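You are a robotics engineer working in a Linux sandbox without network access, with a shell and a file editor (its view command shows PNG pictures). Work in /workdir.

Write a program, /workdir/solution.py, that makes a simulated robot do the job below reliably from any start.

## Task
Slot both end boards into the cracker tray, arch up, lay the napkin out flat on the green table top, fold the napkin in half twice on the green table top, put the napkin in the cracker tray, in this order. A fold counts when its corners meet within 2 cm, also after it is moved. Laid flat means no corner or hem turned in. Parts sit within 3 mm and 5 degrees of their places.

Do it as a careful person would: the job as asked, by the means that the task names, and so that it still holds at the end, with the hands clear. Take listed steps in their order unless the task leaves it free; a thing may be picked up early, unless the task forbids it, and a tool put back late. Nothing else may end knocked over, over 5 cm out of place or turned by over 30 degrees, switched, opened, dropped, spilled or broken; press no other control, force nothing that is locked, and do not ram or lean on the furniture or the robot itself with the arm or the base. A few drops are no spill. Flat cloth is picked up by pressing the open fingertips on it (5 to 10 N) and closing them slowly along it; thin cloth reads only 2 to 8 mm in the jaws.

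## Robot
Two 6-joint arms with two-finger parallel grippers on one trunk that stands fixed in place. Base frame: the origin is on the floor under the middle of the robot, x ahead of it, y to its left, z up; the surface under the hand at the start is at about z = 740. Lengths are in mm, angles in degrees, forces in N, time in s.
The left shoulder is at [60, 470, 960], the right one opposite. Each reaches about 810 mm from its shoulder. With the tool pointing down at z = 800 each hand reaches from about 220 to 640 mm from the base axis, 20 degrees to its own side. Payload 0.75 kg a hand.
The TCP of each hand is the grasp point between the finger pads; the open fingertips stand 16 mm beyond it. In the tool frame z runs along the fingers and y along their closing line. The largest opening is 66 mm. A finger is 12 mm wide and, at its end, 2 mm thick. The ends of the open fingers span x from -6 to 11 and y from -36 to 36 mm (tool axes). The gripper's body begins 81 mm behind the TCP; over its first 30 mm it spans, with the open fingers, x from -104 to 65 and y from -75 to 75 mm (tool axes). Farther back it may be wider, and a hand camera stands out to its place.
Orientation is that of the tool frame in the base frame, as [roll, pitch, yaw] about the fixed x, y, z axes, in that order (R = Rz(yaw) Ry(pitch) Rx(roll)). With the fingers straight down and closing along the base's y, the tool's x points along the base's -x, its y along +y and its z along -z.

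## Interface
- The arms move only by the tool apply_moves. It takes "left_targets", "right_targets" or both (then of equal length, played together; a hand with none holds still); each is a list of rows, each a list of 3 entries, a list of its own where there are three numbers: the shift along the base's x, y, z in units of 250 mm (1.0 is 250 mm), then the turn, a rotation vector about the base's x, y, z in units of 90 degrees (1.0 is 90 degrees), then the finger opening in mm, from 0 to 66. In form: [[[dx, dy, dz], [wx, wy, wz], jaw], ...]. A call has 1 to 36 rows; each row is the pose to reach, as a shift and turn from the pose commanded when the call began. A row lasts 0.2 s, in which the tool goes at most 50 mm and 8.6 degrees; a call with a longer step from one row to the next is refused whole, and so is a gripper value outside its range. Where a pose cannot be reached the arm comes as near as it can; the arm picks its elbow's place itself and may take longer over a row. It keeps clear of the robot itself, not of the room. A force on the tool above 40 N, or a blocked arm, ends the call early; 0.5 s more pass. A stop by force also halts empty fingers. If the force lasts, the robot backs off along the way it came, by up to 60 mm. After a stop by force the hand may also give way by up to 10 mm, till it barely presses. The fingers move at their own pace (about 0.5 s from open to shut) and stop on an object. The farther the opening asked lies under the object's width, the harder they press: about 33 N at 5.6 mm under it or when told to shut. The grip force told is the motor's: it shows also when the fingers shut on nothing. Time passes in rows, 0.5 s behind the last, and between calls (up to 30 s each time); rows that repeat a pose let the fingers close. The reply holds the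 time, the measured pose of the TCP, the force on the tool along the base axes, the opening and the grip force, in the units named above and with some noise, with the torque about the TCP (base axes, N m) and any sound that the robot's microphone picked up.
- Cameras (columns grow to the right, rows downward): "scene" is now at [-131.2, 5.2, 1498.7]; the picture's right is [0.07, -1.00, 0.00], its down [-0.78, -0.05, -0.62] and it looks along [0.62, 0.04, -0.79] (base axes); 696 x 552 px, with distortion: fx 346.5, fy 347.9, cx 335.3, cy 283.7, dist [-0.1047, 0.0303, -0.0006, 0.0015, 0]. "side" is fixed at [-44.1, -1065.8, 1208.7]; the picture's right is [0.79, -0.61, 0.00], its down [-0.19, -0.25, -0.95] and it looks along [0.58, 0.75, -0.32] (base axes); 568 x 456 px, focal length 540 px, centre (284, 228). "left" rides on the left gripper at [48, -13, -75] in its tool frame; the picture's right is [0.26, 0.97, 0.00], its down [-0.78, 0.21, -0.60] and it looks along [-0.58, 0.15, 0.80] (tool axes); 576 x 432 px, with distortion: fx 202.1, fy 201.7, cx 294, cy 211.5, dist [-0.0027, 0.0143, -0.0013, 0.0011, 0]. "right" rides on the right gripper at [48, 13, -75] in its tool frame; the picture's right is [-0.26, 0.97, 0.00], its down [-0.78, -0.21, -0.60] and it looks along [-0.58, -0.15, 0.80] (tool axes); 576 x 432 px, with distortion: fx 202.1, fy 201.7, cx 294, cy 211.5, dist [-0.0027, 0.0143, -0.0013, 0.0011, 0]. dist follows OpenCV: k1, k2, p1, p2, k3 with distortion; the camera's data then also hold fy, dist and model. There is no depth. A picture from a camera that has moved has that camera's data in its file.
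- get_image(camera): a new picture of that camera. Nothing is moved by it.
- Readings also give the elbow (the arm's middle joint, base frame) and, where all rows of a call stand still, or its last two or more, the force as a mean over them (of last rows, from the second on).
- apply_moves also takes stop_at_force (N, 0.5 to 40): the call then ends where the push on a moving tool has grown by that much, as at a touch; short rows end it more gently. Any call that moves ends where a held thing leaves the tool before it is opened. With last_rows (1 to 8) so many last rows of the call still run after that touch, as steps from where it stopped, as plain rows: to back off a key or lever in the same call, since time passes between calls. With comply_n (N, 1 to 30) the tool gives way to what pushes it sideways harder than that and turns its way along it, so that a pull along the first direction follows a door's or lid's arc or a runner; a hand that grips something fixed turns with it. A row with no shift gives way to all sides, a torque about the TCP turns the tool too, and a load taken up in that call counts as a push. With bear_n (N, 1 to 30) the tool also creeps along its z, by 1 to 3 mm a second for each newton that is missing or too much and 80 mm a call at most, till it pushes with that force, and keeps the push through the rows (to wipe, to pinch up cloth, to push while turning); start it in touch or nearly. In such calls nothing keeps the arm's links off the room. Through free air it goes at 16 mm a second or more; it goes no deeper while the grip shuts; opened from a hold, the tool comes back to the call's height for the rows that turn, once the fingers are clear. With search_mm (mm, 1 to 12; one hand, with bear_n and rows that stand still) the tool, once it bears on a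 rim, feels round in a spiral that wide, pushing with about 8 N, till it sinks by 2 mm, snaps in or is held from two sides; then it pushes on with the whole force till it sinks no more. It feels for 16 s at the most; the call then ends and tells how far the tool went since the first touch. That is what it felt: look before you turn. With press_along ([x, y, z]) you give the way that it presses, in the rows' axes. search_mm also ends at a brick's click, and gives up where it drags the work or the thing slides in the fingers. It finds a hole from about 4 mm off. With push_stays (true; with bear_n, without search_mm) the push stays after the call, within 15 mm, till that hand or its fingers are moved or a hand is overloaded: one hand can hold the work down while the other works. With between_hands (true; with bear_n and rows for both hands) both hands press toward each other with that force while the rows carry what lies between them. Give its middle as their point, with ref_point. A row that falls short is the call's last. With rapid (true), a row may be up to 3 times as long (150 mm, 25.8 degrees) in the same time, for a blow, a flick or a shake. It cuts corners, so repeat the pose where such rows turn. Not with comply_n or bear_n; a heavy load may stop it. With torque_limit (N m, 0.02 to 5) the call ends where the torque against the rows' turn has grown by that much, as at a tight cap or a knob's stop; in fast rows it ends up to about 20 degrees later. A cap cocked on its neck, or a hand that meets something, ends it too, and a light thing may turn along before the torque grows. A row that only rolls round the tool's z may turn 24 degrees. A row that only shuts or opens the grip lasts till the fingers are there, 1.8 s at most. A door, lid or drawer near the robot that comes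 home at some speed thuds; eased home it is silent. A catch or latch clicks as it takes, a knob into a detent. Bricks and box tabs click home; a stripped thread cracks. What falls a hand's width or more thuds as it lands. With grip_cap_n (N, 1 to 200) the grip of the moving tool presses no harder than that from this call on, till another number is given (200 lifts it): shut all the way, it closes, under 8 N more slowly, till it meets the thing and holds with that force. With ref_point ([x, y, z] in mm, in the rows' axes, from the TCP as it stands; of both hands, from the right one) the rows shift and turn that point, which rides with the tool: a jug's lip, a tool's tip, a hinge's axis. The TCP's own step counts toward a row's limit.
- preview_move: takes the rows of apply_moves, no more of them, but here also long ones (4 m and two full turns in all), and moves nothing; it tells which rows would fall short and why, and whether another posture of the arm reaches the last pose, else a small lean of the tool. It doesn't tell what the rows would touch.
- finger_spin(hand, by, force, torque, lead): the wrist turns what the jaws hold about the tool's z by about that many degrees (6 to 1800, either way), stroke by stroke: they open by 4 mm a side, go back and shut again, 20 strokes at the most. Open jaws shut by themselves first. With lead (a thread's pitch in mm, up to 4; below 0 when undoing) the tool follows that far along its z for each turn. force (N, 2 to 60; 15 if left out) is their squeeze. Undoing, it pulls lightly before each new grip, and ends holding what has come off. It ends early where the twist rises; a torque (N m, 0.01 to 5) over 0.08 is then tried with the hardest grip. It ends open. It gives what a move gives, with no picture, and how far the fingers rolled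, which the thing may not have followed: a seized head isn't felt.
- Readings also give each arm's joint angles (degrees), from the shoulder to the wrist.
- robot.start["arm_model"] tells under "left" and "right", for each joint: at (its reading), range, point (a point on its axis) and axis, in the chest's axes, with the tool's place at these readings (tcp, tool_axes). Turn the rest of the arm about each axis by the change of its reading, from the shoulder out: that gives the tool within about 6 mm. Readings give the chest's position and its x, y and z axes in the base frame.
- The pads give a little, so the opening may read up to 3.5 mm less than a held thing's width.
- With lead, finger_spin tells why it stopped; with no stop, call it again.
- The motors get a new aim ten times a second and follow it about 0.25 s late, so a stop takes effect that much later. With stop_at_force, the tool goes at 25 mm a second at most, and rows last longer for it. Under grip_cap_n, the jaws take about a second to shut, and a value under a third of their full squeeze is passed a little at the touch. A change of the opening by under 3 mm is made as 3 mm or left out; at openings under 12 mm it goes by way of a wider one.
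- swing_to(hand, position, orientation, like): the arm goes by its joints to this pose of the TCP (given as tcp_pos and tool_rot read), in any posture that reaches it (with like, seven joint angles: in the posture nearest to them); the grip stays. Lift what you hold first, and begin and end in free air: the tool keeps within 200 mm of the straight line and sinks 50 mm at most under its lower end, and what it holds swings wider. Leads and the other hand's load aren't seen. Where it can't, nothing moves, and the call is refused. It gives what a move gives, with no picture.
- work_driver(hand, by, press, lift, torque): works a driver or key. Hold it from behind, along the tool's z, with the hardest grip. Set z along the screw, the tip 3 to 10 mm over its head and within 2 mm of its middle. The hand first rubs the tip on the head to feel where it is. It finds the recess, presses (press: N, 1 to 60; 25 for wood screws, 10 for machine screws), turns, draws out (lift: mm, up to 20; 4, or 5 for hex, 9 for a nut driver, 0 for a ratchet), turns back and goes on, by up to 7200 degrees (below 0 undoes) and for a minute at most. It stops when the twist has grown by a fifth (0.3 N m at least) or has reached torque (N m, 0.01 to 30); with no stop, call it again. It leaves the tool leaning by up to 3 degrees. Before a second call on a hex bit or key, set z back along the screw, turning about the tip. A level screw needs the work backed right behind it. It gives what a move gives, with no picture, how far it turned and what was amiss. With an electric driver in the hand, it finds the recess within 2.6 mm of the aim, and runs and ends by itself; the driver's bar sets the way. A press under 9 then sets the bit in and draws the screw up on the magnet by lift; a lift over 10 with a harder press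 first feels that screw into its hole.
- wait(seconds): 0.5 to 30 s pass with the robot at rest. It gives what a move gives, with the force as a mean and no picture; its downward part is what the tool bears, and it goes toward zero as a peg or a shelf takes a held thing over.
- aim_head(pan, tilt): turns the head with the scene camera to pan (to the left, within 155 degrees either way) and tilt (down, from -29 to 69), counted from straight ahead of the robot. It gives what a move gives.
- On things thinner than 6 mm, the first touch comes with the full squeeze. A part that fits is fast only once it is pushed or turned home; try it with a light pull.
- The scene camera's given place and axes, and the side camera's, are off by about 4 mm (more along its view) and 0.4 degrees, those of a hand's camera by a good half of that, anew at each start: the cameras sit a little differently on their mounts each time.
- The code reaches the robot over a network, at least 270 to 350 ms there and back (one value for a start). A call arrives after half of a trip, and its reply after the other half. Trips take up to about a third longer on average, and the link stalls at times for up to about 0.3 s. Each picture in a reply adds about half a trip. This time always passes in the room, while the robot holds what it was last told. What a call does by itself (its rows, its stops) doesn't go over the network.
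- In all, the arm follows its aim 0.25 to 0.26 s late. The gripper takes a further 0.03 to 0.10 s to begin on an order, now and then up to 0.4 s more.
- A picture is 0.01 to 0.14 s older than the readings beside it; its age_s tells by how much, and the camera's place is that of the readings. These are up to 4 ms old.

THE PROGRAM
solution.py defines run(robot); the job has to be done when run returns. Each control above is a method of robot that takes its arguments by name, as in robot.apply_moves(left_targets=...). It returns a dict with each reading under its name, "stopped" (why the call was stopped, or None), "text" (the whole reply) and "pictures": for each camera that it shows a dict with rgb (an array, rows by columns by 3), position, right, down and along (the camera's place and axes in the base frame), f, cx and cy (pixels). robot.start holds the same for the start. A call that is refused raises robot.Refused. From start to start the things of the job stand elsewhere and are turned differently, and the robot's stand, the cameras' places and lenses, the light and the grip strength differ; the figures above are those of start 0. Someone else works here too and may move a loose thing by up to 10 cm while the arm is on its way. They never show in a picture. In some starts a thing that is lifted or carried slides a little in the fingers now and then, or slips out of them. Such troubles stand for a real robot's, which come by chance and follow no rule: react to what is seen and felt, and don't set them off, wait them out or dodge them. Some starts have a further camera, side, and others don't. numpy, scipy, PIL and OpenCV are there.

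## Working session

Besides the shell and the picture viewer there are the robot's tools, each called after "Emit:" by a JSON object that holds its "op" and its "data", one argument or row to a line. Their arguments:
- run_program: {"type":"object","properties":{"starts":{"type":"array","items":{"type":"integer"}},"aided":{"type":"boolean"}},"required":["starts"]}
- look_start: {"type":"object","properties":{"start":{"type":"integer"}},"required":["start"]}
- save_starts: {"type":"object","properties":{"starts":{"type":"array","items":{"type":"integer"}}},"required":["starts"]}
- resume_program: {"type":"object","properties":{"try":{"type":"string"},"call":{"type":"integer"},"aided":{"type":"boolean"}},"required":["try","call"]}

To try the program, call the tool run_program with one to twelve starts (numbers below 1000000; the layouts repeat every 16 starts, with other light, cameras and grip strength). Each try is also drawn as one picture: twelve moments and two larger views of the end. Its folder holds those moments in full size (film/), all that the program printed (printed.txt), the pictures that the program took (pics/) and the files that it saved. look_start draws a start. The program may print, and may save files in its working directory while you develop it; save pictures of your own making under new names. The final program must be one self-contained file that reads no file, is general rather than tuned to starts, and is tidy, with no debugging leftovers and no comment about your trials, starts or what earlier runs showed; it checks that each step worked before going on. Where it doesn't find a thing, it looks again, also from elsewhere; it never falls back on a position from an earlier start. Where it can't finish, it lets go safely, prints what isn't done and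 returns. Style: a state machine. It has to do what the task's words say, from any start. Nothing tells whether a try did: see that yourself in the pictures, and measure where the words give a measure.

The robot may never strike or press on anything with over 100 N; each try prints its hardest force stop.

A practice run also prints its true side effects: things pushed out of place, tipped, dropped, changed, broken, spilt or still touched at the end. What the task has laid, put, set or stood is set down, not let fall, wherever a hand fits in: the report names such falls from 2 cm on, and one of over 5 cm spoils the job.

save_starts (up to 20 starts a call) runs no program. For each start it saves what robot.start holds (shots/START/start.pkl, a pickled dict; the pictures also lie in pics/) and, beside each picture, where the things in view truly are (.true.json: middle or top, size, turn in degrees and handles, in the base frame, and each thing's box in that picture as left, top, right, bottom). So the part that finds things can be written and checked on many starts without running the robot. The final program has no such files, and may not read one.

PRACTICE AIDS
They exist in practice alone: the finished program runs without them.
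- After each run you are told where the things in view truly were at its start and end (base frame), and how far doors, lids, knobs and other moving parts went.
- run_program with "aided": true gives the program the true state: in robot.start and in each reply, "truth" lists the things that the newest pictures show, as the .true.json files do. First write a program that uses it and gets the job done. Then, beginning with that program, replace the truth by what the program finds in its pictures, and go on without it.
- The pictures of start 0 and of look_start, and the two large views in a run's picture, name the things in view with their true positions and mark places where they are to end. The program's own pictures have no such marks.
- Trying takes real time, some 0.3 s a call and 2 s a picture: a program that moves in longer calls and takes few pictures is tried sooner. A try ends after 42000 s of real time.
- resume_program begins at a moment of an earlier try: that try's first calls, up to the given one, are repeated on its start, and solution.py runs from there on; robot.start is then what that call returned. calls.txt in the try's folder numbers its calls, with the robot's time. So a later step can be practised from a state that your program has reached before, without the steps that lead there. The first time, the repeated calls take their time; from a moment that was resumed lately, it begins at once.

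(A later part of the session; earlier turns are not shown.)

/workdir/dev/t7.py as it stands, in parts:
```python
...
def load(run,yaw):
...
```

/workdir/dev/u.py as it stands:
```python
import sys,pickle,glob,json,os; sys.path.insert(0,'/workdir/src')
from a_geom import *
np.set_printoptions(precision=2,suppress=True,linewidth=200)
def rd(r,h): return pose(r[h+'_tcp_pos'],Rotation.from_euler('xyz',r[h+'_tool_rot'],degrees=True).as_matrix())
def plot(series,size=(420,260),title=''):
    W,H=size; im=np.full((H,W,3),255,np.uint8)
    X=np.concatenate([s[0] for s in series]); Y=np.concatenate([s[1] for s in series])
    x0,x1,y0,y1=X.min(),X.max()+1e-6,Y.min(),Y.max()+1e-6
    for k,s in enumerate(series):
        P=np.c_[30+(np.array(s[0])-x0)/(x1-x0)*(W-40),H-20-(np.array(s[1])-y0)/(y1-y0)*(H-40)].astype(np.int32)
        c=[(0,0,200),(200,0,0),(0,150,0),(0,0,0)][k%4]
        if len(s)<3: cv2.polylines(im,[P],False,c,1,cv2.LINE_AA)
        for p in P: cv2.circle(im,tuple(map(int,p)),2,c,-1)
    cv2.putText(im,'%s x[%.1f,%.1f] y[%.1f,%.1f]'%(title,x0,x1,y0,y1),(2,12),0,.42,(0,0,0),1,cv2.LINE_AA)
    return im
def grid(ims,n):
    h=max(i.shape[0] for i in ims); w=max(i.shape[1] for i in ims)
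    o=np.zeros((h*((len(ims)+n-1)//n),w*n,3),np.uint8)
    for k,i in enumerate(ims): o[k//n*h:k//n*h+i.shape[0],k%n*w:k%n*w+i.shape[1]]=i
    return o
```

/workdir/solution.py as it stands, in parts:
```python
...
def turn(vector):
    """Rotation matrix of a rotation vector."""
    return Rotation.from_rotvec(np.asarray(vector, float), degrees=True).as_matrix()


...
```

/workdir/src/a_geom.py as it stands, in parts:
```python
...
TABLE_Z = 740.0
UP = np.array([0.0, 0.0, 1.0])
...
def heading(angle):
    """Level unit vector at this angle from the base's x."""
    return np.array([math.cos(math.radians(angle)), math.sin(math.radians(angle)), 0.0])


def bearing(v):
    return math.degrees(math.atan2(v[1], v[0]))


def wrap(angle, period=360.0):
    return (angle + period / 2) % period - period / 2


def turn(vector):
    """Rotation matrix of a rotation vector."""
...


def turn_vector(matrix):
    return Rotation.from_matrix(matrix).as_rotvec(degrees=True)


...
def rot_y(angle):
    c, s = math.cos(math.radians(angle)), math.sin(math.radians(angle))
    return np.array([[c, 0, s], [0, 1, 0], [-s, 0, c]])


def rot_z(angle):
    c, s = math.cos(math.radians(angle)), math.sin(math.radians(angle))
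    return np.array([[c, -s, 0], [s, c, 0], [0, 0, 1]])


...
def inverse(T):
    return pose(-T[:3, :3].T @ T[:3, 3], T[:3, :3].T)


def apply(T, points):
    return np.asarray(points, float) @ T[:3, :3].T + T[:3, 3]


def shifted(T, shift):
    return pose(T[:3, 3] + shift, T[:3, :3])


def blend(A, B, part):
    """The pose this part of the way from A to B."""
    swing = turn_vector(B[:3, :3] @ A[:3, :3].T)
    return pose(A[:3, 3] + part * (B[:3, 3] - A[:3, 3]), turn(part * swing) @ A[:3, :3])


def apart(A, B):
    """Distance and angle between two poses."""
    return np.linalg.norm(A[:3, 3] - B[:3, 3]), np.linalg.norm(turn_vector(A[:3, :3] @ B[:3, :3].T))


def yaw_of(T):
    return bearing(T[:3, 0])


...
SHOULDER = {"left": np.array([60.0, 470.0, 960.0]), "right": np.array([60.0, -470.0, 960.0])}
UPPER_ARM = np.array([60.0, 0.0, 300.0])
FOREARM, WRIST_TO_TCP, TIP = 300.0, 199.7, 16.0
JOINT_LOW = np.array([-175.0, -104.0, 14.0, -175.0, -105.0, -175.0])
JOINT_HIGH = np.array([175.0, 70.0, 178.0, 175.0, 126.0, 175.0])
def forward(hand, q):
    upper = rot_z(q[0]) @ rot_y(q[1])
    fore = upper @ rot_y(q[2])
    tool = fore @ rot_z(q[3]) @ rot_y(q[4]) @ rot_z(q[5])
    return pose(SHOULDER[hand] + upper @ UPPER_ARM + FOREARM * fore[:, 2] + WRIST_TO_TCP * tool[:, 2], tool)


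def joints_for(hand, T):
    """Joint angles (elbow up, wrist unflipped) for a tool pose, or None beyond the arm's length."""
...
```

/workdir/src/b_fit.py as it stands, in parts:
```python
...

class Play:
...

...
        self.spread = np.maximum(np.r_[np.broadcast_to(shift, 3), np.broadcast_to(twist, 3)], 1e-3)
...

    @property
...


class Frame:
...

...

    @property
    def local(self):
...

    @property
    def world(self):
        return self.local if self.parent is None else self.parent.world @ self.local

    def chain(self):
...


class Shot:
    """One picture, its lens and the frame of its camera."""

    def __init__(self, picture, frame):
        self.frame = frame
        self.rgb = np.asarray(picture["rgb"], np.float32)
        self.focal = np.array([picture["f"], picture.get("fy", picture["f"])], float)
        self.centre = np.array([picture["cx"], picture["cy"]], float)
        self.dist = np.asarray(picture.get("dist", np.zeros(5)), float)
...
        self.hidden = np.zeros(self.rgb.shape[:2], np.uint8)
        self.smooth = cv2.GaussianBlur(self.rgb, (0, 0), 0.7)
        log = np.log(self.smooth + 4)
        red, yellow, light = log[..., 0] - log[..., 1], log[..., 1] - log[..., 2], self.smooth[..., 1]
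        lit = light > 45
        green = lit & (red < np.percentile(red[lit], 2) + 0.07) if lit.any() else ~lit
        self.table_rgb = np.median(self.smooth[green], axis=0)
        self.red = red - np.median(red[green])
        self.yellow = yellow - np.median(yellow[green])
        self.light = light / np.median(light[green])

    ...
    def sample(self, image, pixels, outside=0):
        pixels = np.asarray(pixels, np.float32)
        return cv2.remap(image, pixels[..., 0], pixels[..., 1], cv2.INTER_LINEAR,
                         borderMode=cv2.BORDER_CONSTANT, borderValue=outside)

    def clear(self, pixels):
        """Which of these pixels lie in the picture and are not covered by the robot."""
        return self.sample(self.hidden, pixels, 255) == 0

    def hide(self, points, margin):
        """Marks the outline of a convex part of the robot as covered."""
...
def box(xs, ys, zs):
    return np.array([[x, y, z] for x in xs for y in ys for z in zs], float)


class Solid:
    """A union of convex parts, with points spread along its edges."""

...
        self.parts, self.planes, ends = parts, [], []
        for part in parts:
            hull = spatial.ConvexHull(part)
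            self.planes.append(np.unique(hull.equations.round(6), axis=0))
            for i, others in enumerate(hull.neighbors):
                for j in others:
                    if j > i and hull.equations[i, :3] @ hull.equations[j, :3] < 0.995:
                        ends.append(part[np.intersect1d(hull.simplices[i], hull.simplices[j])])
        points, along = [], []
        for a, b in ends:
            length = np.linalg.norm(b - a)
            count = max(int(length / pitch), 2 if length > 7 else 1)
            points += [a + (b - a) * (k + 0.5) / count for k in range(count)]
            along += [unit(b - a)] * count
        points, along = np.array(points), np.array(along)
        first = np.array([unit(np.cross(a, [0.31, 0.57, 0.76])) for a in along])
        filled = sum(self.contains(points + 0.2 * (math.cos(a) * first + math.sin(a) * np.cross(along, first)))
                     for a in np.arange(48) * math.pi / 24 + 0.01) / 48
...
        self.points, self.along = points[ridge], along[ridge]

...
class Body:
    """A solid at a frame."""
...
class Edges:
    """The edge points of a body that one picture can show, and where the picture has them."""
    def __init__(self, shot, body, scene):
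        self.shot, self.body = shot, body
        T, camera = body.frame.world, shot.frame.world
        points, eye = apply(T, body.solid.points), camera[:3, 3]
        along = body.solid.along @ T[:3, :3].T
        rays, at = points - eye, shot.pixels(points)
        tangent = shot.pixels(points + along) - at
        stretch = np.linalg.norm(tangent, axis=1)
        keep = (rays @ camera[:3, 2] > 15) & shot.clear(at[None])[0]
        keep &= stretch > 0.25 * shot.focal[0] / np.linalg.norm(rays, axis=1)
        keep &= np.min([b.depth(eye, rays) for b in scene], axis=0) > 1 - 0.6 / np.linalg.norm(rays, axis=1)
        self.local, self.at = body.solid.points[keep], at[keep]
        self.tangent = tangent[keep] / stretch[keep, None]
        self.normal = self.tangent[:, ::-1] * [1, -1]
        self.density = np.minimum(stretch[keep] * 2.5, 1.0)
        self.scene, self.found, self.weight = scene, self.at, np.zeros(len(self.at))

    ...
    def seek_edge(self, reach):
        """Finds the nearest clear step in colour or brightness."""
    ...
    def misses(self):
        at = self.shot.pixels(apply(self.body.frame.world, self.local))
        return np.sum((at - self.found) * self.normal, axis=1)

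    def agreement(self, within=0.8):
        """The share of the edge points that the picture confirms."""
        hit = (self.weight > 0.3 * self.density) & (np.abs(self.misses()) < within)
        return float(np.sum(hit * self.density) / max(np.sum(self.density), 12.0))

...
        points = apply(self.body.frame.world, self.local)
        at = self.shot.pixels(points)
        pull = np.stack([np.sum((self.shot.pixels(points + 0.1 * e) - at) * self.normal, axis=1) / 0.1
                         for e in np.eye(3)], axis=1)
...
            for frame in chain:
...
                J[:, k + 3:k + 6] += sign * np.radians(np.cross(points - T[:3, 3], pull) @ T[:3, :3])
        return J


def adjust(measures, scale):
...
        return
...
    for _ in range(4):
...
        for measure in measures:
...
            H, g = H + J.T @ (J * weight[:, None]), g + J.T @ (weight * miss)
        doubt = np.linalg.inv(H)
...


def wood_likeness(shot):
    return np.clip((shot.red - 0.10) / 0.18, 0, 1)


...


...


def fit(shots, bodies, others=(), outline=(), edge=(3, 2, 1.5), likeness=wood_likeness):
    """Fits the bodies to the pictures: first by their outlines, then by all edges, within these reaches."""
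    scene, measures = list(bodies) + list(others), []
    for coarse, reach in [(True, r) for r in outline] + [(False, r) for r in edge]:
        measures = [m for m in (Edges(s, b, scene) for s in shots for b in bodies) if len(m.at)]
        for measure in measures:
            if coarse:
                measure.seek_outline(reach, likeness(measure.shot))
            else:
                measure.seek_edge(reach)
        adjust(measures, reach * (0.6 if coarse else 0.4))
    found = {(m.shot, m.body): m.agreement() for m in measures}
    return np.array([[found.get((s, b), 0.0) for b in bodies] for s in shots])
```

View /workdir/v/a.png

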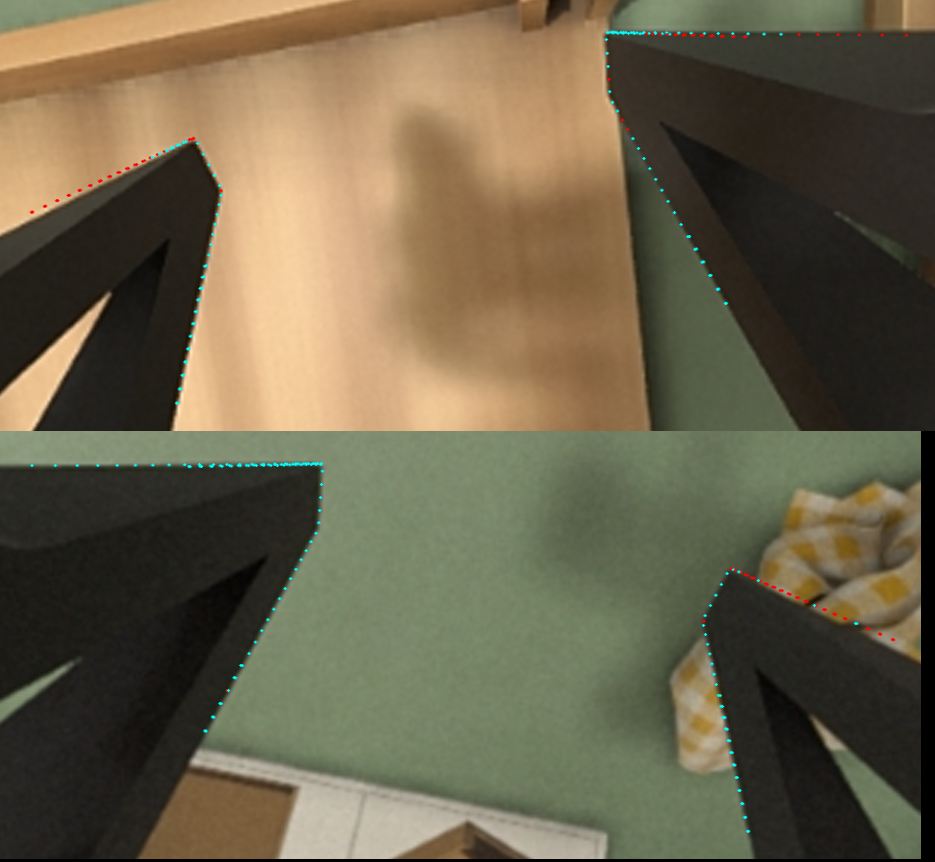

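```bash
cd /workdir
python3 - <<'EOF'
import re
p='/workdir/src/a_geom.py'; s=open(p).read()
s=s.replace("    return Rotation.from_rotvec(np.asarray(vector, float), degrees=True).as_matrix()","    return cv2.Rodrigues(np.radians(np.asarray(vector, float)))[0]")
open(p,'w').write(s)
p='/workdir/src/b_fit.py'; s=open(p).read()
a=s.index('class Frame:'); b=s.index('class Shot:')
s=s[:a]+'''class Play:
    """An unknown small shift and turn, and how large (mm, degrees) it may be."""

    def __init__(self, shift=0.0, twist=0.0):
        self.spread = np.maximum(np.r_[np.broadcast_to(shift, 3), np.broadcast_to(twist, 3)], 1e-3)
        self.change, self.error = np.zeros(6), self.spread

    @property
    def matrix(self):
        return pose(self.change[:3], turn(self.change[3:]))


class Frame:
    """A pose to be estimated: a guess in its parent's axes, and the play that it has."""

    def __init__(self, guess, play=None, parent=None):
        self.guess, self.play, self.parent = guess, play, parent

    @property
    def local(self):
        return self.guess if self.play is None else self.guess @ self.play.matrix

    @property
    def world(self):
        return self.local if self.parent is None else self.parent.world @ self.local

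    def chain(self):
        """This frame and its ancestors, as far as they have play."""
        return [self] * (self.play is not None) + ([] if self.parent is None else self.parent.chain())


'''+s[b:]
a=s.index('    def slopes(self, frames):'); b=s.index('def wood_likeness')
s=s[:a]+'''    def slopes(self, plays):
        """How the misses change with the plays."""
        points = apply(self.body.frame.world, self.local)
        at = self.shot.pixels(points)
        pull = np.stack([np.sum((self.shot.pixels(points + 0.1 * e) - at) * self.normal, axis=1) / 0.1
                         for e in np.eye(3)], axis=1)
        J = np.zeros((len(points), 6 * len(plays)))
        for sign, chain in ((1, self.body.frame.chain()), (-1, self.shot.frame.chain())):
            for frame in chain:
                k, T = 6 * plays.index(frame.play), frame.world
                J[:, k:k + 3] += sign * pull @ T[:3, :3] @ turn(frame.play.change[3:]).T
                J[:, k + 3:k + 6] += sign * np.radians(np.cross(points - T[:3, 3], pull) @ T[:3, :3])
        return J


def adjust(measures, scale):
    """Takes up the plays so that the measures' misses (of about this size in pixels) get least."""
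    plays = list(dict.fromkeys(f.play for m in measures for f in m.shot.frame.chain() + m.body.frame.chain()))
    if not plays:
        return
    prior = 1 / np.concatenate([p.spread for p in plays]) ** 2
    for _ in range(4):
        H, g = np.diag(prior), prior * np.concatenate([p.change for p in plays])
        for measure in measures:
            miss, J = measure.misses(), measure.slopes(plays)
            weight = measure.weight / (1 + (miss / scale) ** 2) ** 2 / (1.5 * scale) ** 2
            H, g = H + J.T @ (J * weight[:, None]), g + J.T @ (weight * miss)
        doubt = np.linalg.inv(H)
        for play, step, error in zip(plays, (doubt @ g).reshape(-1, 6), np.sqrt(np.diag(doubt)).reshape(-1, 6)):
            play.change, play.error = play.change - step, error


'''+s[b:]
s=s.replace("        if measures:\n            adjust(measures, reach * (0.6 if coarse else 0.4))","        adjust(measures, reach * (0.6 if coarse else 0.4))")
s=s.replace('''        self.hidden = np.zeros''','''        self.hand = None
        self.hidden = np.zeros''')
s=s.replace("self.scene, self.found, self.weight = scene, self.at, np.zeros(len(self.at))","self.scene, self.found, self.weight = scene, self.at, np.zeros(len(self.at))")
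s=s.replace('''    def __init__(self, parts, pitch=5.0):
        self.parts, self.planes, ends = parts, [], []''','''    def __init__(self, parts, pitch=5.0, above=-np.inf):
        self.parts, self.planes, ends = parts, [], []''').replace("ridge = filled < 0.485","ridge = (filled < 0.485) & (points[:, 2] > above)")
s=s.replace('''def fit(shots''','''def board_likeness(shot):
    return wood_likeness(shot) * np.clip((0.95 - shot.light) / 0.25, 0, 1)


def finger_likeness(shot):
    return np.clip((0.62 - shot.light) / 0.25, 0, 1)


def fit(shots''')
open(p,'w').write(s)
EOF
cat > src/c_robot.py <<'EOF'


# ---------------------------------------------------------------- the robot

class Setback(Exception):
    """A step did not work out; the state machine looks again and decides what to do."""


JOINT_AXES = (2, 1, 1, 2, 1, 2)
DEAD_BAND = np.array([0.33, 0.62, 0.50, 0.22, 0.22, 0.22])
PAD_X = 4.2
BLADE = np.vstack([box([-1.0, 9.4], [0.0, 0.8], [TIP]),
                   [[-17.2, 4.4, -30], [22.5, 4.4, -30], [-13.0, 20.0, -30], [17.4, 23.5, -30]]])
FINGER_COVER = [np.vstack([box([-1, 10], [0, 2], [TIP]), box([-25], [6, 12], [-54]),
                           box([22], [4, 24], [-32]), box([24], [4, 30], [-62])]),
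                np.vstack([box([-25, 22], [6, 58], [-70, -40]), box([31], [8, 44], [-70, -46])])]
HAND_COVER = [box([-35, 65], [-78, 78], [-125, -68]), box([-110, 40], [-35, 35], [-215, -100])]


def finger_parts(parts, gap):
    return [(part + [0, gap / 2, 0]) * [1, side, 1] for side in (1, -1) for part in parts]


def tool_pose(point, yaw, lean=0.0, toward=None):
    """The tool with its x toward the bearing yaw and its fingers leaning toward another (or the same) bearing."""
    toward = yaw if toward is None else toward
    return pose(point, turn(-heading(toward + 90) * lean) @ rot_z(yaw + 180) @ rot_y(180))


def camera_pose(picture):
    u, _, v = np.linalg.svd(np.column_stack([picture["right"], picture["down"], picture["along"]]))
    return pose(picture["position"], u @ v)


class Arm:
    """One arm: its readings, and what is known about the errors in them."""

    def __init__(self, name, reply):
        self.name, self.jaw = name, 66.0
        self.offsets, self.mount = np.zeros(6), np.eye(4)
        self.lead = np.zeros(6)
        self.read(reply)

    def read(self, reply):
        rotation = Rotation.from_euler("xyz", reply[self.name + "_tool_rot"], degrees=True).as_matrix()
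        self.reading = pose(reply[self.name + "_tcp_pos"], rotation)
        self.gap, self.force = reply[self.name + "_finger_gap"], np.array(reply[self.name + "_force"], float)
        told = np.delete(reply[self.name + "_joint angles"], 2) * ([-1, 1, 1, -1, 1, -1] if self.name == "left" else 1)
        exact = joints_for(self.name, self.reading)
        self.q = exact if exact is not None and np.abs(exact - told).max() < 1.5 else told

    @property
    def pose(self):
        return forward(self.name, self.q + self.offsets)

    @property
    def tip(self):
        return apply(self.pose, [PAD_X, 0, TIP])

    def joints(self, T):
        q = joints_for(self.name, T)
        if q is None:
            raise Setback(f"a pose is out of the {self.name} arm's reach")
        return q - self.offsets

    def slack(self, T):
        """Degrees left to the nearest joint's end or the wrist's straight posture; below 0 out of reach."""
        q = joints_for(self.name, T)
        if q is None:
            return -90.0
        q = q - self.offsets
        return min(np.min(q - JOINT_LOW), np.min(JOINT_HIGH - q), q[4] - 8.0)

    def covers(self):
        """Convex hulls round the arm's links, in the base frame."""
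        q = self.q + self.offsets
        upper = pose(SHOULDER[self.name], rot_z(q[0]) @ rot_y(q[1]))
        fore = upper @ pose(UPPER_ARM, rot_y(q[2]))
        return ([apply(upper, box([-35, 35], [-55, 55], [-60, 330])),
                 apply(fore, box([-35, 35], [-50, 50], [-90, 130])), apply(fore, box([-38, 38], [-35, 35], [130, 330]))]
                + [apply(self.pose, part) for part in HAND_COVER + finger_parts(FINGER_COVER, self.gap)])


class Rig:
    """Moves the arms to true poses and takes pictures with calibrated cameras."""

    def __init__(self, robot):
        self.robot = robot
        self.left, self.right = Arm("left", robot.start), Arm("right", robot.start)
        self.head_error = np.eye(4)

    def call(self, control, **arguments):
        try:
            reply = getattr(self.robot, control)(**arguments)
        except self.robot.Refused as refusal:
            raise Setback(f"{control} was refused: {refusal}") from None
        if "left_tcp_pos" in reply:
            self.left.read(reply)
            self.right.read(reply)
        return reply

    def look(self, arm=None, shift=1.0, twist=0.4):
        """A picture from an arm's camera, or from the scene camera."""
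        name = "scene" if arm is None else arm.name
        picture = self.call("get_image", camera=name)["pictures"][name]
        if arm is None:
            shot = Shot(picture, Frame(camera_pose(picture) @ self.head_error, Play(shift, 0.3 * twist)))
        else:
            hand = Frame(arm.pose, Play(shift, twist))
            shot = Shot(picture, Frame(inverse(arm.reading) @ camera_pose(picture) @ arm.mount, parent=hand))
            shot.hand = hand
            for part in finger_parts(FINGER_COVER, arm.gap):
                shot.hide(apply(arm.pose, part), 3)
        for other in (self.left, self.right):
            for part in other.covers() if other is not arm else ():
                shot.hide(part, 2)
        return shot

    def play(self, tracks, **options):
        """Runs one call of rows (joint angles, opening) per arm, each joint led through its dead band."""
        arguments, ends = {}, {}
        for arm, rows in tracks.items():
            start, lead, last, targets = forward(arm.name, arm.q + arm.lead), arm.lead, arm.q, []
            for q, jaw in rows:
                push = np.clip(np.abs(q - last) / 0.08 - 0.5, 0, 1)
                lead = lead + push * (np.sign(q - last) * DEAD_BAND - lead)
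                last = np.where(push > 0, q, last)
                T = forward(arm.name, q + lead)
                targets.append([((T[:3, 3] - start[:3, 3]) / 250).tolist(),
                                (turn_vector(T[:3, :3] @ start[:3, :3].T) / 90).tolist(), float(jaw)])
            arguments[arm.name + "_targets"], ends[arm], arm.jaw = targets, rows[-1][0] + lead, rows[-1][1]
        reply = self.call("apply_moves", **arguments, **options)
        for arm, end in ends.items():
            arm.lead = np.clip(end - arm.q, -DEAD_BAND, DEAD_BAND)
        return reply

    def run_joints(self, tracks, **options):
        count = len(next(iter(tracks.values())))
        for first in range(0, count, 36):
            reply = self.play({arm: rows[first:first + 36] for arm, rows in tracks.items()}, **options)
            if reply["stopped"]:
                break
        return reply

    def move(self, paths, jaw=None, speed=170.0, hold=0, by_joints=False, **options):
        """Moves arms together along paths of true poses, at this many mm a second at most."""
        paths = {arm: [arm.pose] + (path if isinstance(path, list) else [path]) for arm, path in paths.items()}
        tracks = {arm: [] for arm in paths}
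        for leg in range(1, len(next(iter(paths.values())))):
            curves = {arm: self.curve(arm, *path[leg - 1:leg + 1], by_joints) for arm, path in paths.items()}
            count = max(self.row_count(arm, curve, speed) for arm, curve in curves.items())
            for arm, curve in curves.items():
                opening = arm.jaw if jaw is None else jaw.get(arm, arm.jaw) if isinstance(jaw, dict) else jaw
                tracks[arm] += [(curve((k + 1) / count), opening) for k in range(count)]
        return self.run_joints({arm: rows + rows[-1:] * hold for arm, rows in tracks.items()}, **options)

    @staticmethod
    def curve(arm, A, B, by_joints):
        if by_joints:
            a, b = arm.joints(A), arm.joints(B)
            return lambda part: a + part * (b - a)
        return lambda part: arm.joints(blend(A, B, part))

    @staticmethod
    def row_count(arm, curve, speed):
        poses = [forward(arm.name, curve(part)) for part in np.linspace(0, 1, 7)]
        length, angle = 6 * np.max([apart(a, b) for a, b in zip(poses, poses[1:])], axis=0)
        return max(math.ceil(length / min(speed * 0.2, 36.0)), math.ceil(angle / 6.2), 1)

    def settle(self, goals, within=1.5, tries=2):
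        """Corrects the arms until they stand this close to their goals."""
        for _ in range(tries):
            off = {arm: T for arm, T in goals.items() if np.dot(apart(arm.pose, T), [1.0, 1.5]) > within}
            if off:
                self.move(off, speed=80)

    def travel(self, goals, jaw=None, height=900.0):
        """Takes arms to poses by way of a safe height."""
        paths = {}
        for arm, goal in goals.items():
            ends = [self.raised(arm, T, height) for T in (arm.pose, goal)]
            paths[arm] = ends + [goal]
        reply = self.move(paths, jaw, by_joints=True)
        for arm, goal in goals.items():
            if reply["stopped"] or apart(arm.pose, goal)[0] > 30:
                raise Setback(f"the {arm.name} arm did not arrive")

    @staticmethod
    def raised(arm, T, height):
        for part in (1.0, 0.75, 0.5, 0.25):
            higher = shifted(T, UP * part * max(height - T[2, 3], 0))
            if arm.slack(higher) > 0:
                return higher
        return T

    def grip(self, arms, jaw, **options):
        """Opens or shuts the fingers where the hands stand."""
        return self.play({arm: [(arm.q, jaw)] * 2 for arm in arms}, **options)
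EOF
cat > src/d_survey.py <<'EOF'


# ---------------------------------------------------------------- the things, and finding them

WALL_TOP, TRAY_FLOOR, SLOT_Y, TRAY_INSIDE = 42.0, 8.0, 116.0, 104.0
BOARD_HALF, BOARD_HEIGHT, RACK_FLOOR, RACK_PITCH = 114.0, 58.0, 6.0, 22.0


def tray_parts():
    parts = [box([-125, 125], [-128, 128], [0, TRAY_FLOOR])]
    for sx in (1, -1):
        parts.append(box([115 * sx, 125 * sx], [-128, 128], [0, WALL_TOP]))
        for sy in (1, -1):
            for back, face, lip in ((128, 121.9, 123.9), (104, 110.1, 108.1)):
                xs = [107 * sx, 116 * sx]
                parts.append(np.vstack([box(xs, [back * sy, face * sy], [1, WALL_TOP - 6]),
                                        box(xs, [back * sy, lip * sy], [WALL_TOP])]))
    return parts


TRAY = Solid(tray_parts())
BOARD = Solid([np.vstack([box([-BOARD_HALF, BOARD_HALF], [-5, 5], [0, 36]),
                          box([-50, 50], [-5, 5], [BOARD_HEIGHT])])], 4.0)
RACK = Solid([box([-60, 60], [-38, 38], [0, RACK_FLOOR])]
             + [box([-60, 60], ys, [0, 18]) for ys in ([-38, -28.3], [-15.7, 15.7], [28.3, 38])])


class Chart:
    """A level grid over the table, with rows along x and columns along y."""

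    def __init__(self, x=(150, 1000), y=(-700, 750), cell=3.0):
        self.origin, self.cell = np.array([x[0], y[0]], float), cell
        self.x, self.y = np.meshgrid(np.arange(*x, cell), np.arange(*y, cell), indexing="ij")

    def pixels(self, shot, z):
        points = np.c_[self.x.ravel(), self.y.ravel(), np.full(self.x.size, z)]
        return shot.pixels(points).reshape(*self.x.shape, 2)

    def place(self, cells, z=TABLE_Z):
        """Base-frame points of (row, column) pairs."""
        cells = np.asarray(cells, float)
        return np.concatenate([self.origin + cells * self.cell, np.full(cells.shape[:-1] + (1,), z)], axis=-1)

    def cells(self, points):
        return (np.asarray(points, float)[..., :2] - self.origin) / self.cell

    def value(self, image, points):
        return ndimage.map_coordinates(np.asarray(image, np.float32), self.cells(points).T, order=1)

    def polygon(self, points):
        mask = np.zeros(self.x.shape, np.uint8)
        cv2.fillPoly(mask, [np.round(self.cells(points)[:, ::-1] * 16).astype(np.int32)], 1, shift=4)
        return mask > 0


def patches(mask):
    """The connected parts of a mask, the largest first."""
    labels, count = ndimage.label(mask)
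    sizes = np.bincount(labels.ravel(), minlength=count + 1)[1:]
    return [labels == k + 1 for k in np.argsort(-sizes)[:8]]


def convex(mask):
    out = np.zeros(mask.shape, np.uint8)
    cv2.fillConvexPoly(out, cv2.convexHull(cv2.findNonZero(mask.astype(np.uint8))), 1)
    return out > 0


def green_likeness(shot):
    return (np.clip((0.11 - shot.red) / 0.04, 0, 1) * np.clip((shot.light - 0.3) / 0.1, 0, 1)
            * np.clip((shot.yellow + 0.2) / 0.06, 0, 1))


def table_region(shot, chart):
    """The bare green on the chart, and the whole table top that it spans."""
    pixels = chart.pixels(shot, TABLE_Z)
    green = ndimage.binary_opening((shot.sample(green_likeness(shot), pixels) > 0.5) & shot.clear(pixels), iterations=2)
    parts = patches(green)
    if not parts:
        raise Setback("the green table top is not in view")
    green = np.any([p for p in parts if p.sum() > 0.03 * parts[0].sum()], axis=0)
    return green, convex(green)


def on_table(T, shift=15.0, twist=5.0):
    """A frame that is free to slide and turn on the table."""
    return Frame(pose([T[0, 3], T[1, 3], TABLE_Z], rot_z(yaw_of(T))), Play([shift, shift, 0], [0, 0, twist]))


def best_fit(shot, candidates, others=(), **options):
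    """Fits each candidate list of bodies to a fixed camera; returns the best list and its agreement."""
    camera, results = shot.frame, []
    shot.frame = Frame(camera.world)
    for bodies in candidates:
        results.append((fit([shot], bodies, others, **options).mean(), bodies))
    shot.frame = camera
    score, bodies = max(results, key=lambda r: r[0])
    return bodies, score


def find_tray(shot):
    """The tray's pose from a picture of the whole table, or None."""
    chart = Chart(cell=5.0)
    table = ndimage.binary_dilation(table_region(shot, chart)[1], iterations=2)
    pixels = chart.pixels(shot, TABLE_Z + 20)
    votes = np.where(shot.clear(pixels), (shot.sample(wood_likeness(shot), pixels) - 0.5) * table, 0).astype(np.float32)
    found = []
    for yaw in range(0, 90, 5):
        grid = np.stack(np.mgrid[-42:43, -42:43], axis=-1) * chart.cell @ rot_z(yaw)[:2, :2]
        reach = np.abs(grid).max(axis=-1)
        stencil = np.where(reach < 127, 1.0, np.where(reach < 150, -1.5, 0)).astype(np.float32)
        score = cv2.filter2D(votes, -1, stencil, borderType=cv2.BORDER_CONSTANT)
        found.append((score.max(), yaw, np.unravel_index(score.argmax(), score.shape)))
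    _, yaw, cell = max(found)
    candidates = [[Body(TRAY, on_table(pose(chart.place(cell), rot_z(yaw + quarter))))] for quarter in (0, 90)]
    bodies, score = best_fit(shot, candidates, outline=(10, 6, 3), edge=(2, 1.5))
    return bodies[0].frame.world if score > 0.5 else None


def rack_bodies(frame, sides):
    """The rack with a board in these of its slots (-1 and 1 along its y)."""
    return [Body(RACK, frame)] + [
        Body(BOARD, Frame(pose([0, side * RACK_PITCH, RACK_FLOOR]), Play([8, 0.7, 0.1], [2, 0.1, 0.3]), frame))
        for side in sides]


def find_rack(shot, count, others):
    """The bodies of the rack and of the boards in it (its y points away from the robot), or None."""
    chart = Chart()
    table = table_region(shot, chart)[1]
    pixels = chart.pixels(shot, TABLE_Z + 35)
    dark = (shot.sample(board_likeness(shot), pixels) > 0.6) & shot.clear(pixels) & table
    for body in others:
        if body.solid is TRAY:
            dark &= ~chart.polygon(apply(body.frame.world, 135 * np.array([[1, 1, 0], [1, -1, 0], [-1, -1, 0], [-1, 1, 0]])))
    candidates = []
    for part in patches(ndimage.binary_opening(dark, iterations=2))[:3]:
        points = chart.place(np.argwhere(part))
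        if len(points) * chart.cell ** 2 < 2500:
            continue
        yaw = wrap(bearing(np.linalg.eigh(np.cov(points[:, :2].T))[1][:, 1]) + 90, 180) - 90
        for sides in ([(-1, 1)] if count == 2 else [(1,), (-1,)]):
            middle = points.mean(axis=0) - heading(yaw + 90) * RACK_PITCH * np.mean(sides)
            candidates += [rack_bodies(on_table(pose(middle + heading(yaw + 90) * off, rot_z(yaw)), 20, 8), sides)
                           for off in (-10, 0, 10)]
    if not candidates:
        return None
    bodies, score = best_fit(shot, candidates, others, outline=(8, 5, 3), edge=(2, 1.5))
    return bodies if score > 0.45 else None


def measure_mount(shot, arm):
    """Where the hand's camera sits, from the fingers' outline in its picture."""
    camera, hidden = shot.frame, shot.hidden
    shot.frame, shot.hidden = Frame(camera.guess, Play([1.6, 1.6, 3.0])), np.zeros_like(hidden)
    blades = [Body(Solid([part], 2.0, above=-14.0), Frame(pose())) for part in finger_parts([BLADE], arm.gap)]
    score = fit([shot], blades, outline=(14, 8, 4), edge=(2.5, 2), likeness=finger_likeness).mean()
    change, shot.frame, shot.hidden = shot.frame.play.change[:3], camera, hidden
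    return change if score > 0.45 else None


def calibrate(rig, scene, views, tray):
    """Finds joint offsets and camera mounts from views of the tray; views are (arm, joint readings, shot, mount)."""
    joints = {arm: [Play(0, np.eye(3)[axis] * spread) for axis, spread in zip(JOINT_AXES, (1, 1, 1.2, 2, 2, 3))]
              for arm in (rig.left, rig.right)}
    seen = {arm: [m for a, _, _, m in views if a is arm and m is not None] for arm in joints}
    mounts = {arm: (pose(np.median(seen[arm], axis=0)), Play([0.5, 0.5, 0.8], 0.25)) if seen[arm]
              else (pose(), Play([1.6, 1.6, 3.0], 0.25)) for arm in joints}
    body = Body(TRAY, on_table(tray))
    targets = []
    for arm, q, shot, _ in views:
        targets.append(shot.frame.world)
        links = [pose(SHOULDER[arm.name], rot_z(q[0])), pose((0, 0, 0), rot_y(q[1])), pose(UPPER_ARM, rot_y(q[2])),
                 pose(UP * FOREARM, rot_z(q[3])), pose((0, 0, 0), rot_y(q[4])), pose((0, 0, 0), rot_z(q[5]))]
        frame = None
        for link, play in zip(links, joints[arm]):
            frame = Frame(link, play, frame)
        hand = Frame(pose(UP * WRIST_TO_TCP), Play(0.5, 0.2), frame)
        shot.frame = Frame(shot.frame.guess @ mounts[arm][0], mounts[arm][1], hand)
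    scene.frame = Frame(scene.frame.guess, Play([2.5, 2.5, 5.0], 0.3))
    shots = [shot for _, _, shot, _ in views]
    measures = []
    for shot, target in zip(shots, targets):
        chain, shot.frame = shot.frame, Frame(target)
        measures.append(Edges(shot, body, [body]))
        measures[-1].seek_edge(2)
        shot.frame = chain
    for scale in (30, 8, 2):
        adjust(measures, scale)
    fit([scene], [Body(TRAY, Frame(body.frame.world))], outline=(5, 3), edge=())
    scores = fit([scene] + shots, [body], edge=(2, 1.5))
    if scores.min() < 0.4:
        raise Setback("the views of the tray do not agree")
    for arm in joints:
        arm.offsets = np.array([play.change[3 + axis] for axis, play in zip(JOINT_AXES, joints[arm])])
        arm.mount = mounts[arm][0] @ mounts[arm][1].matrix
    rig.head_error = scene.frame.play.matrix
    return body.frame.world
EOF
cat > dev/v.py <<'EOF'
from u import *
for f in sorted(glob.glob('/workdir/src/[b-y]_*.py')): exec(compile(open(f).read(),f,'exec'))
def draw(shot,bodies,others=(),k=2,crop=None):
    im=cv2.resize(shot.rgb[:,:,::-1].astype(np.uint8),None,fx=k,fy=k,interpolation=cv2.INTER_CUBIC)
    for c in cv2.findContours(shot.hidden,cv2.RETR_LIST,cv2.CHAIN_APPROX_NONE)[0]: cv2.polylines(im,[c*k],True,(255,128,0),1)
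    A=[]
    for b in bodies:
        e=Edges(shot,b,list(bodies)+list(others))
        if not len(e.at): continue
        e.seek_edge(1.5); A.append(e.at)
        for p,w,m in zip(e.at,e.weight/e.density,e.misses()):
            cv2.circle(im,tuple(np.round(((p+.5)*k-.5)*16).astype(int)),14,(255,255,0) if w>.3 and abs(m)<.8 else (0,0,255),-1,cv2.LINE_AA,4)
    if crop and A:
        A=np.vstack(A); a=np.maximum((A.min(0)-crop)*k,0).astype(int); b=((A.max(0)+crop)*k).astype(int); im=im[a[1]:b[1],a[0]:b[0]]
    return im
class Fake:
    class Refused(Exception): pass
    def __init__(s,start): s.start=start
    def get_image(s,camera): return {'pictures':s.start['pictures']}
def start_rig(s): return Rig(Fake(pickle.load(open(f'/workdir/shots/{s}/start.pkl','rb'))))
def start_truth(s): return json.load(open(f'/workdir/shots/{s}/pics/000_scene.true.json'))['things']
EOF
cat > dev/t9.py <<'EOF'
from v import *
import time
ims=[]
for s in range(16):
    g=start_rig(s); sh=g.look(); T=start_truth(s); t0=time.time()
    tr=find_tray(sh); tb=Body(TRAY,Frame(tr)); rk=find_rack(sh,2,[tb])
    B=[t for t in T if t['name']=='end board']
    print(s,'tray',tr[:2,3]-T[0]['centre'][:2],'%.1f'%wrap(yaw_of(tr)-T[0]['yaw'],180),fit([sh],[tb]+(rk or []),edge=(1.5,))[0],rk and [(b.frame.world[:2,3]-t['centre'][:2]) for b,t in zip(rk[1:],B)],rk and '%.1f'%wrap(yaw_of(rk[0].frame.world)-B[0]['yaw'],180),'%.1fs'%(time.time()-t0),[measure_mount(g.look(a),a) for a in (g.left,g.right)])
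    ch=Chart(cell=4.); im=sh.sample(sh.rgb,ch.pixels(sh,740))[:,:,::-1].astype(np.uint8).copy(); gr,tab=table_region(sh,ch)
    for m,c in((gr,(0,255,255)),(tab,(255,0,255))): cv2.drawContours(im,cv2.findContours(m.astype(np.uint8),cv2.RETR_LIST,cv2.CHAIN_APPROX_NONE)[0],-1,c,1)
    ims.append(im[::-1,::-1])
cv2.imwrite('/workdir/v/a.png',grid(ims,4))
EOF
cd dev; python3 t9.py
```

```text
0 tray [-2.07 -1.71] -0.4 [0.87 0.98 0.98 0.86] [array([-0.43, -0.89]), array([-0.58, -1.01])] -0.2 1.8s [array([-0.08,  2.74,  2.43]), array([3.44, 0.04, 3.23])]
1 tray [ 6.45 -0.81] -0.2 [0.91 1.   0.97 0.58] [array([8.66, 0.88]), array([8.28, 0.53])] 1.2 1.8s [array([-0.09, -1.35, -0.81]), array([ 1.47, -2.27, -0.02])]
2 tray [10.99  5.85] 0.4 [0.9  0.93 0.93 0.67] [array([14.63,  7.59]), array([14.6 ,  7.62])] 0.0 1.0s [array([-2.92, -1.04,  3.1 ]), array([0.73, 0.03, 0.11])]
3 tray [6.94 0.84] 0.1 [0.78 0.93 0.95 0.68] [array([9.07, 0.27]), array([8.8 , 0.42])] -0.1 1.7s [array([-0.25, -1.73,  0.24]), array([ 2.8 , -2.1 , -0.89])]
4 tray [ 0.26 -6.55] 0.2 [0.71 0.98 0.97 0.71] [array([ 0.23, -6.49]), array([ 0.16, -7.1 ])] 0.3 2.3s [array([-0.08, -2.53, -1.15]), array([-2.7 , -1.91,  0.9 ])]
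5 tray [ 2.68 -1.79] 0.1 [0.76 1.   0.95 0.56] [array([ 2.54, -1.57]), array([ 2.47, -0.99])] 0.3 1.4s [array([-1.21,  0.13, -0.66]), array([0.19, 2.08, 3.42])]
6 tray [-0.13  5.45] -0.4 [0.81 0.94 0.92 0.67] [array([-0.45,  7.22]), array([-0.23,  7.1 ])] 0.3 1.9s [array([ 1.46, -0.05, -2.15]), array([ 0.61, -1.52, -2.42])]
7 tray [-1.14 -0.87] 0.1 [0.91 0.9  0.92 0.66] [array([-1.46, -0.19]), array([-1.13, -0.73])] -0.6 2.5s [array([-1.71, -0.28, -0.29]), array([0.31, 0.03, 4.24])]
8 tray [10.78  3.21] 0.1 [0.72 0.86 0.95 0.56] [array([15.36,  2.88]), array([15.24,  2.14])] -0.1 1.5s [array([-2.22, -1.26, -0.83]), None]
9 tray [-3.84  2.97] 0.5 [0.8  0.91 0.91 0.73] [array([-6.28,  5.36]), array([-6.67,  4.85])] 0.3 1.8s [array([0.76, 1.03, 4.73]), array([ 1.12, -2.69,  1.85])]
10 tray [-0.54  4.  ] 0.1 [0.84] None None 1.7s [array([ 2.36,  0.76, -4.75]), array([0.71, 0.2 , 0.88])]
11 tray [ -0.87 -10.22] -0.1 [0.77 0.99 0.96 0.68] [array([-2.15, -9.41]), array([-2.31, -9.39])] 0.3 1.8s [array([ 0.44, -1.18,  0.85]), array([ 0.03, -1.86, -3.87])]
12 tray [-0.4   0.35] -0.5 [0.76 0.99 0.93 0.88] [array([-0.95,  1.25]), array([-1.75,  2.29])] 0.6 1.9s [array([ 0.95, -0.03, -3.28]), array([ 2.07,  0.11, -0.11])]
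13 tray [ 2.03 -0.92] -0.6 [0.69 0.97 0.96 0.65] [array([ 4.61, -0.55]), array([ 3.98, -0.7 ])] -0.5 1.7s [array([ 0.1 , -0.37, -0.52]), array([-1.46, -2.17,  6.94])]
14 tray [-8.2  -6.52] -0.5 [0.76 0.89 0.89 0.68] [array([-4.89, -7.49]), array([-4.61, -7.8 ])] -0.4 1.8s [array([-0.22,  0.08,  5.64]), array([-2.16,  1.4 , -7.37])]
15 tray [0.33 5.22] 0.1 [0.95 0.93 0.93 0.91] [array([0.03, 7.73]), array([0.71, 6.65])] 0.5 1.6s [array([-1.34,  1.16, -0.94]), array([-0.23, -0.59,  5.54])]
```

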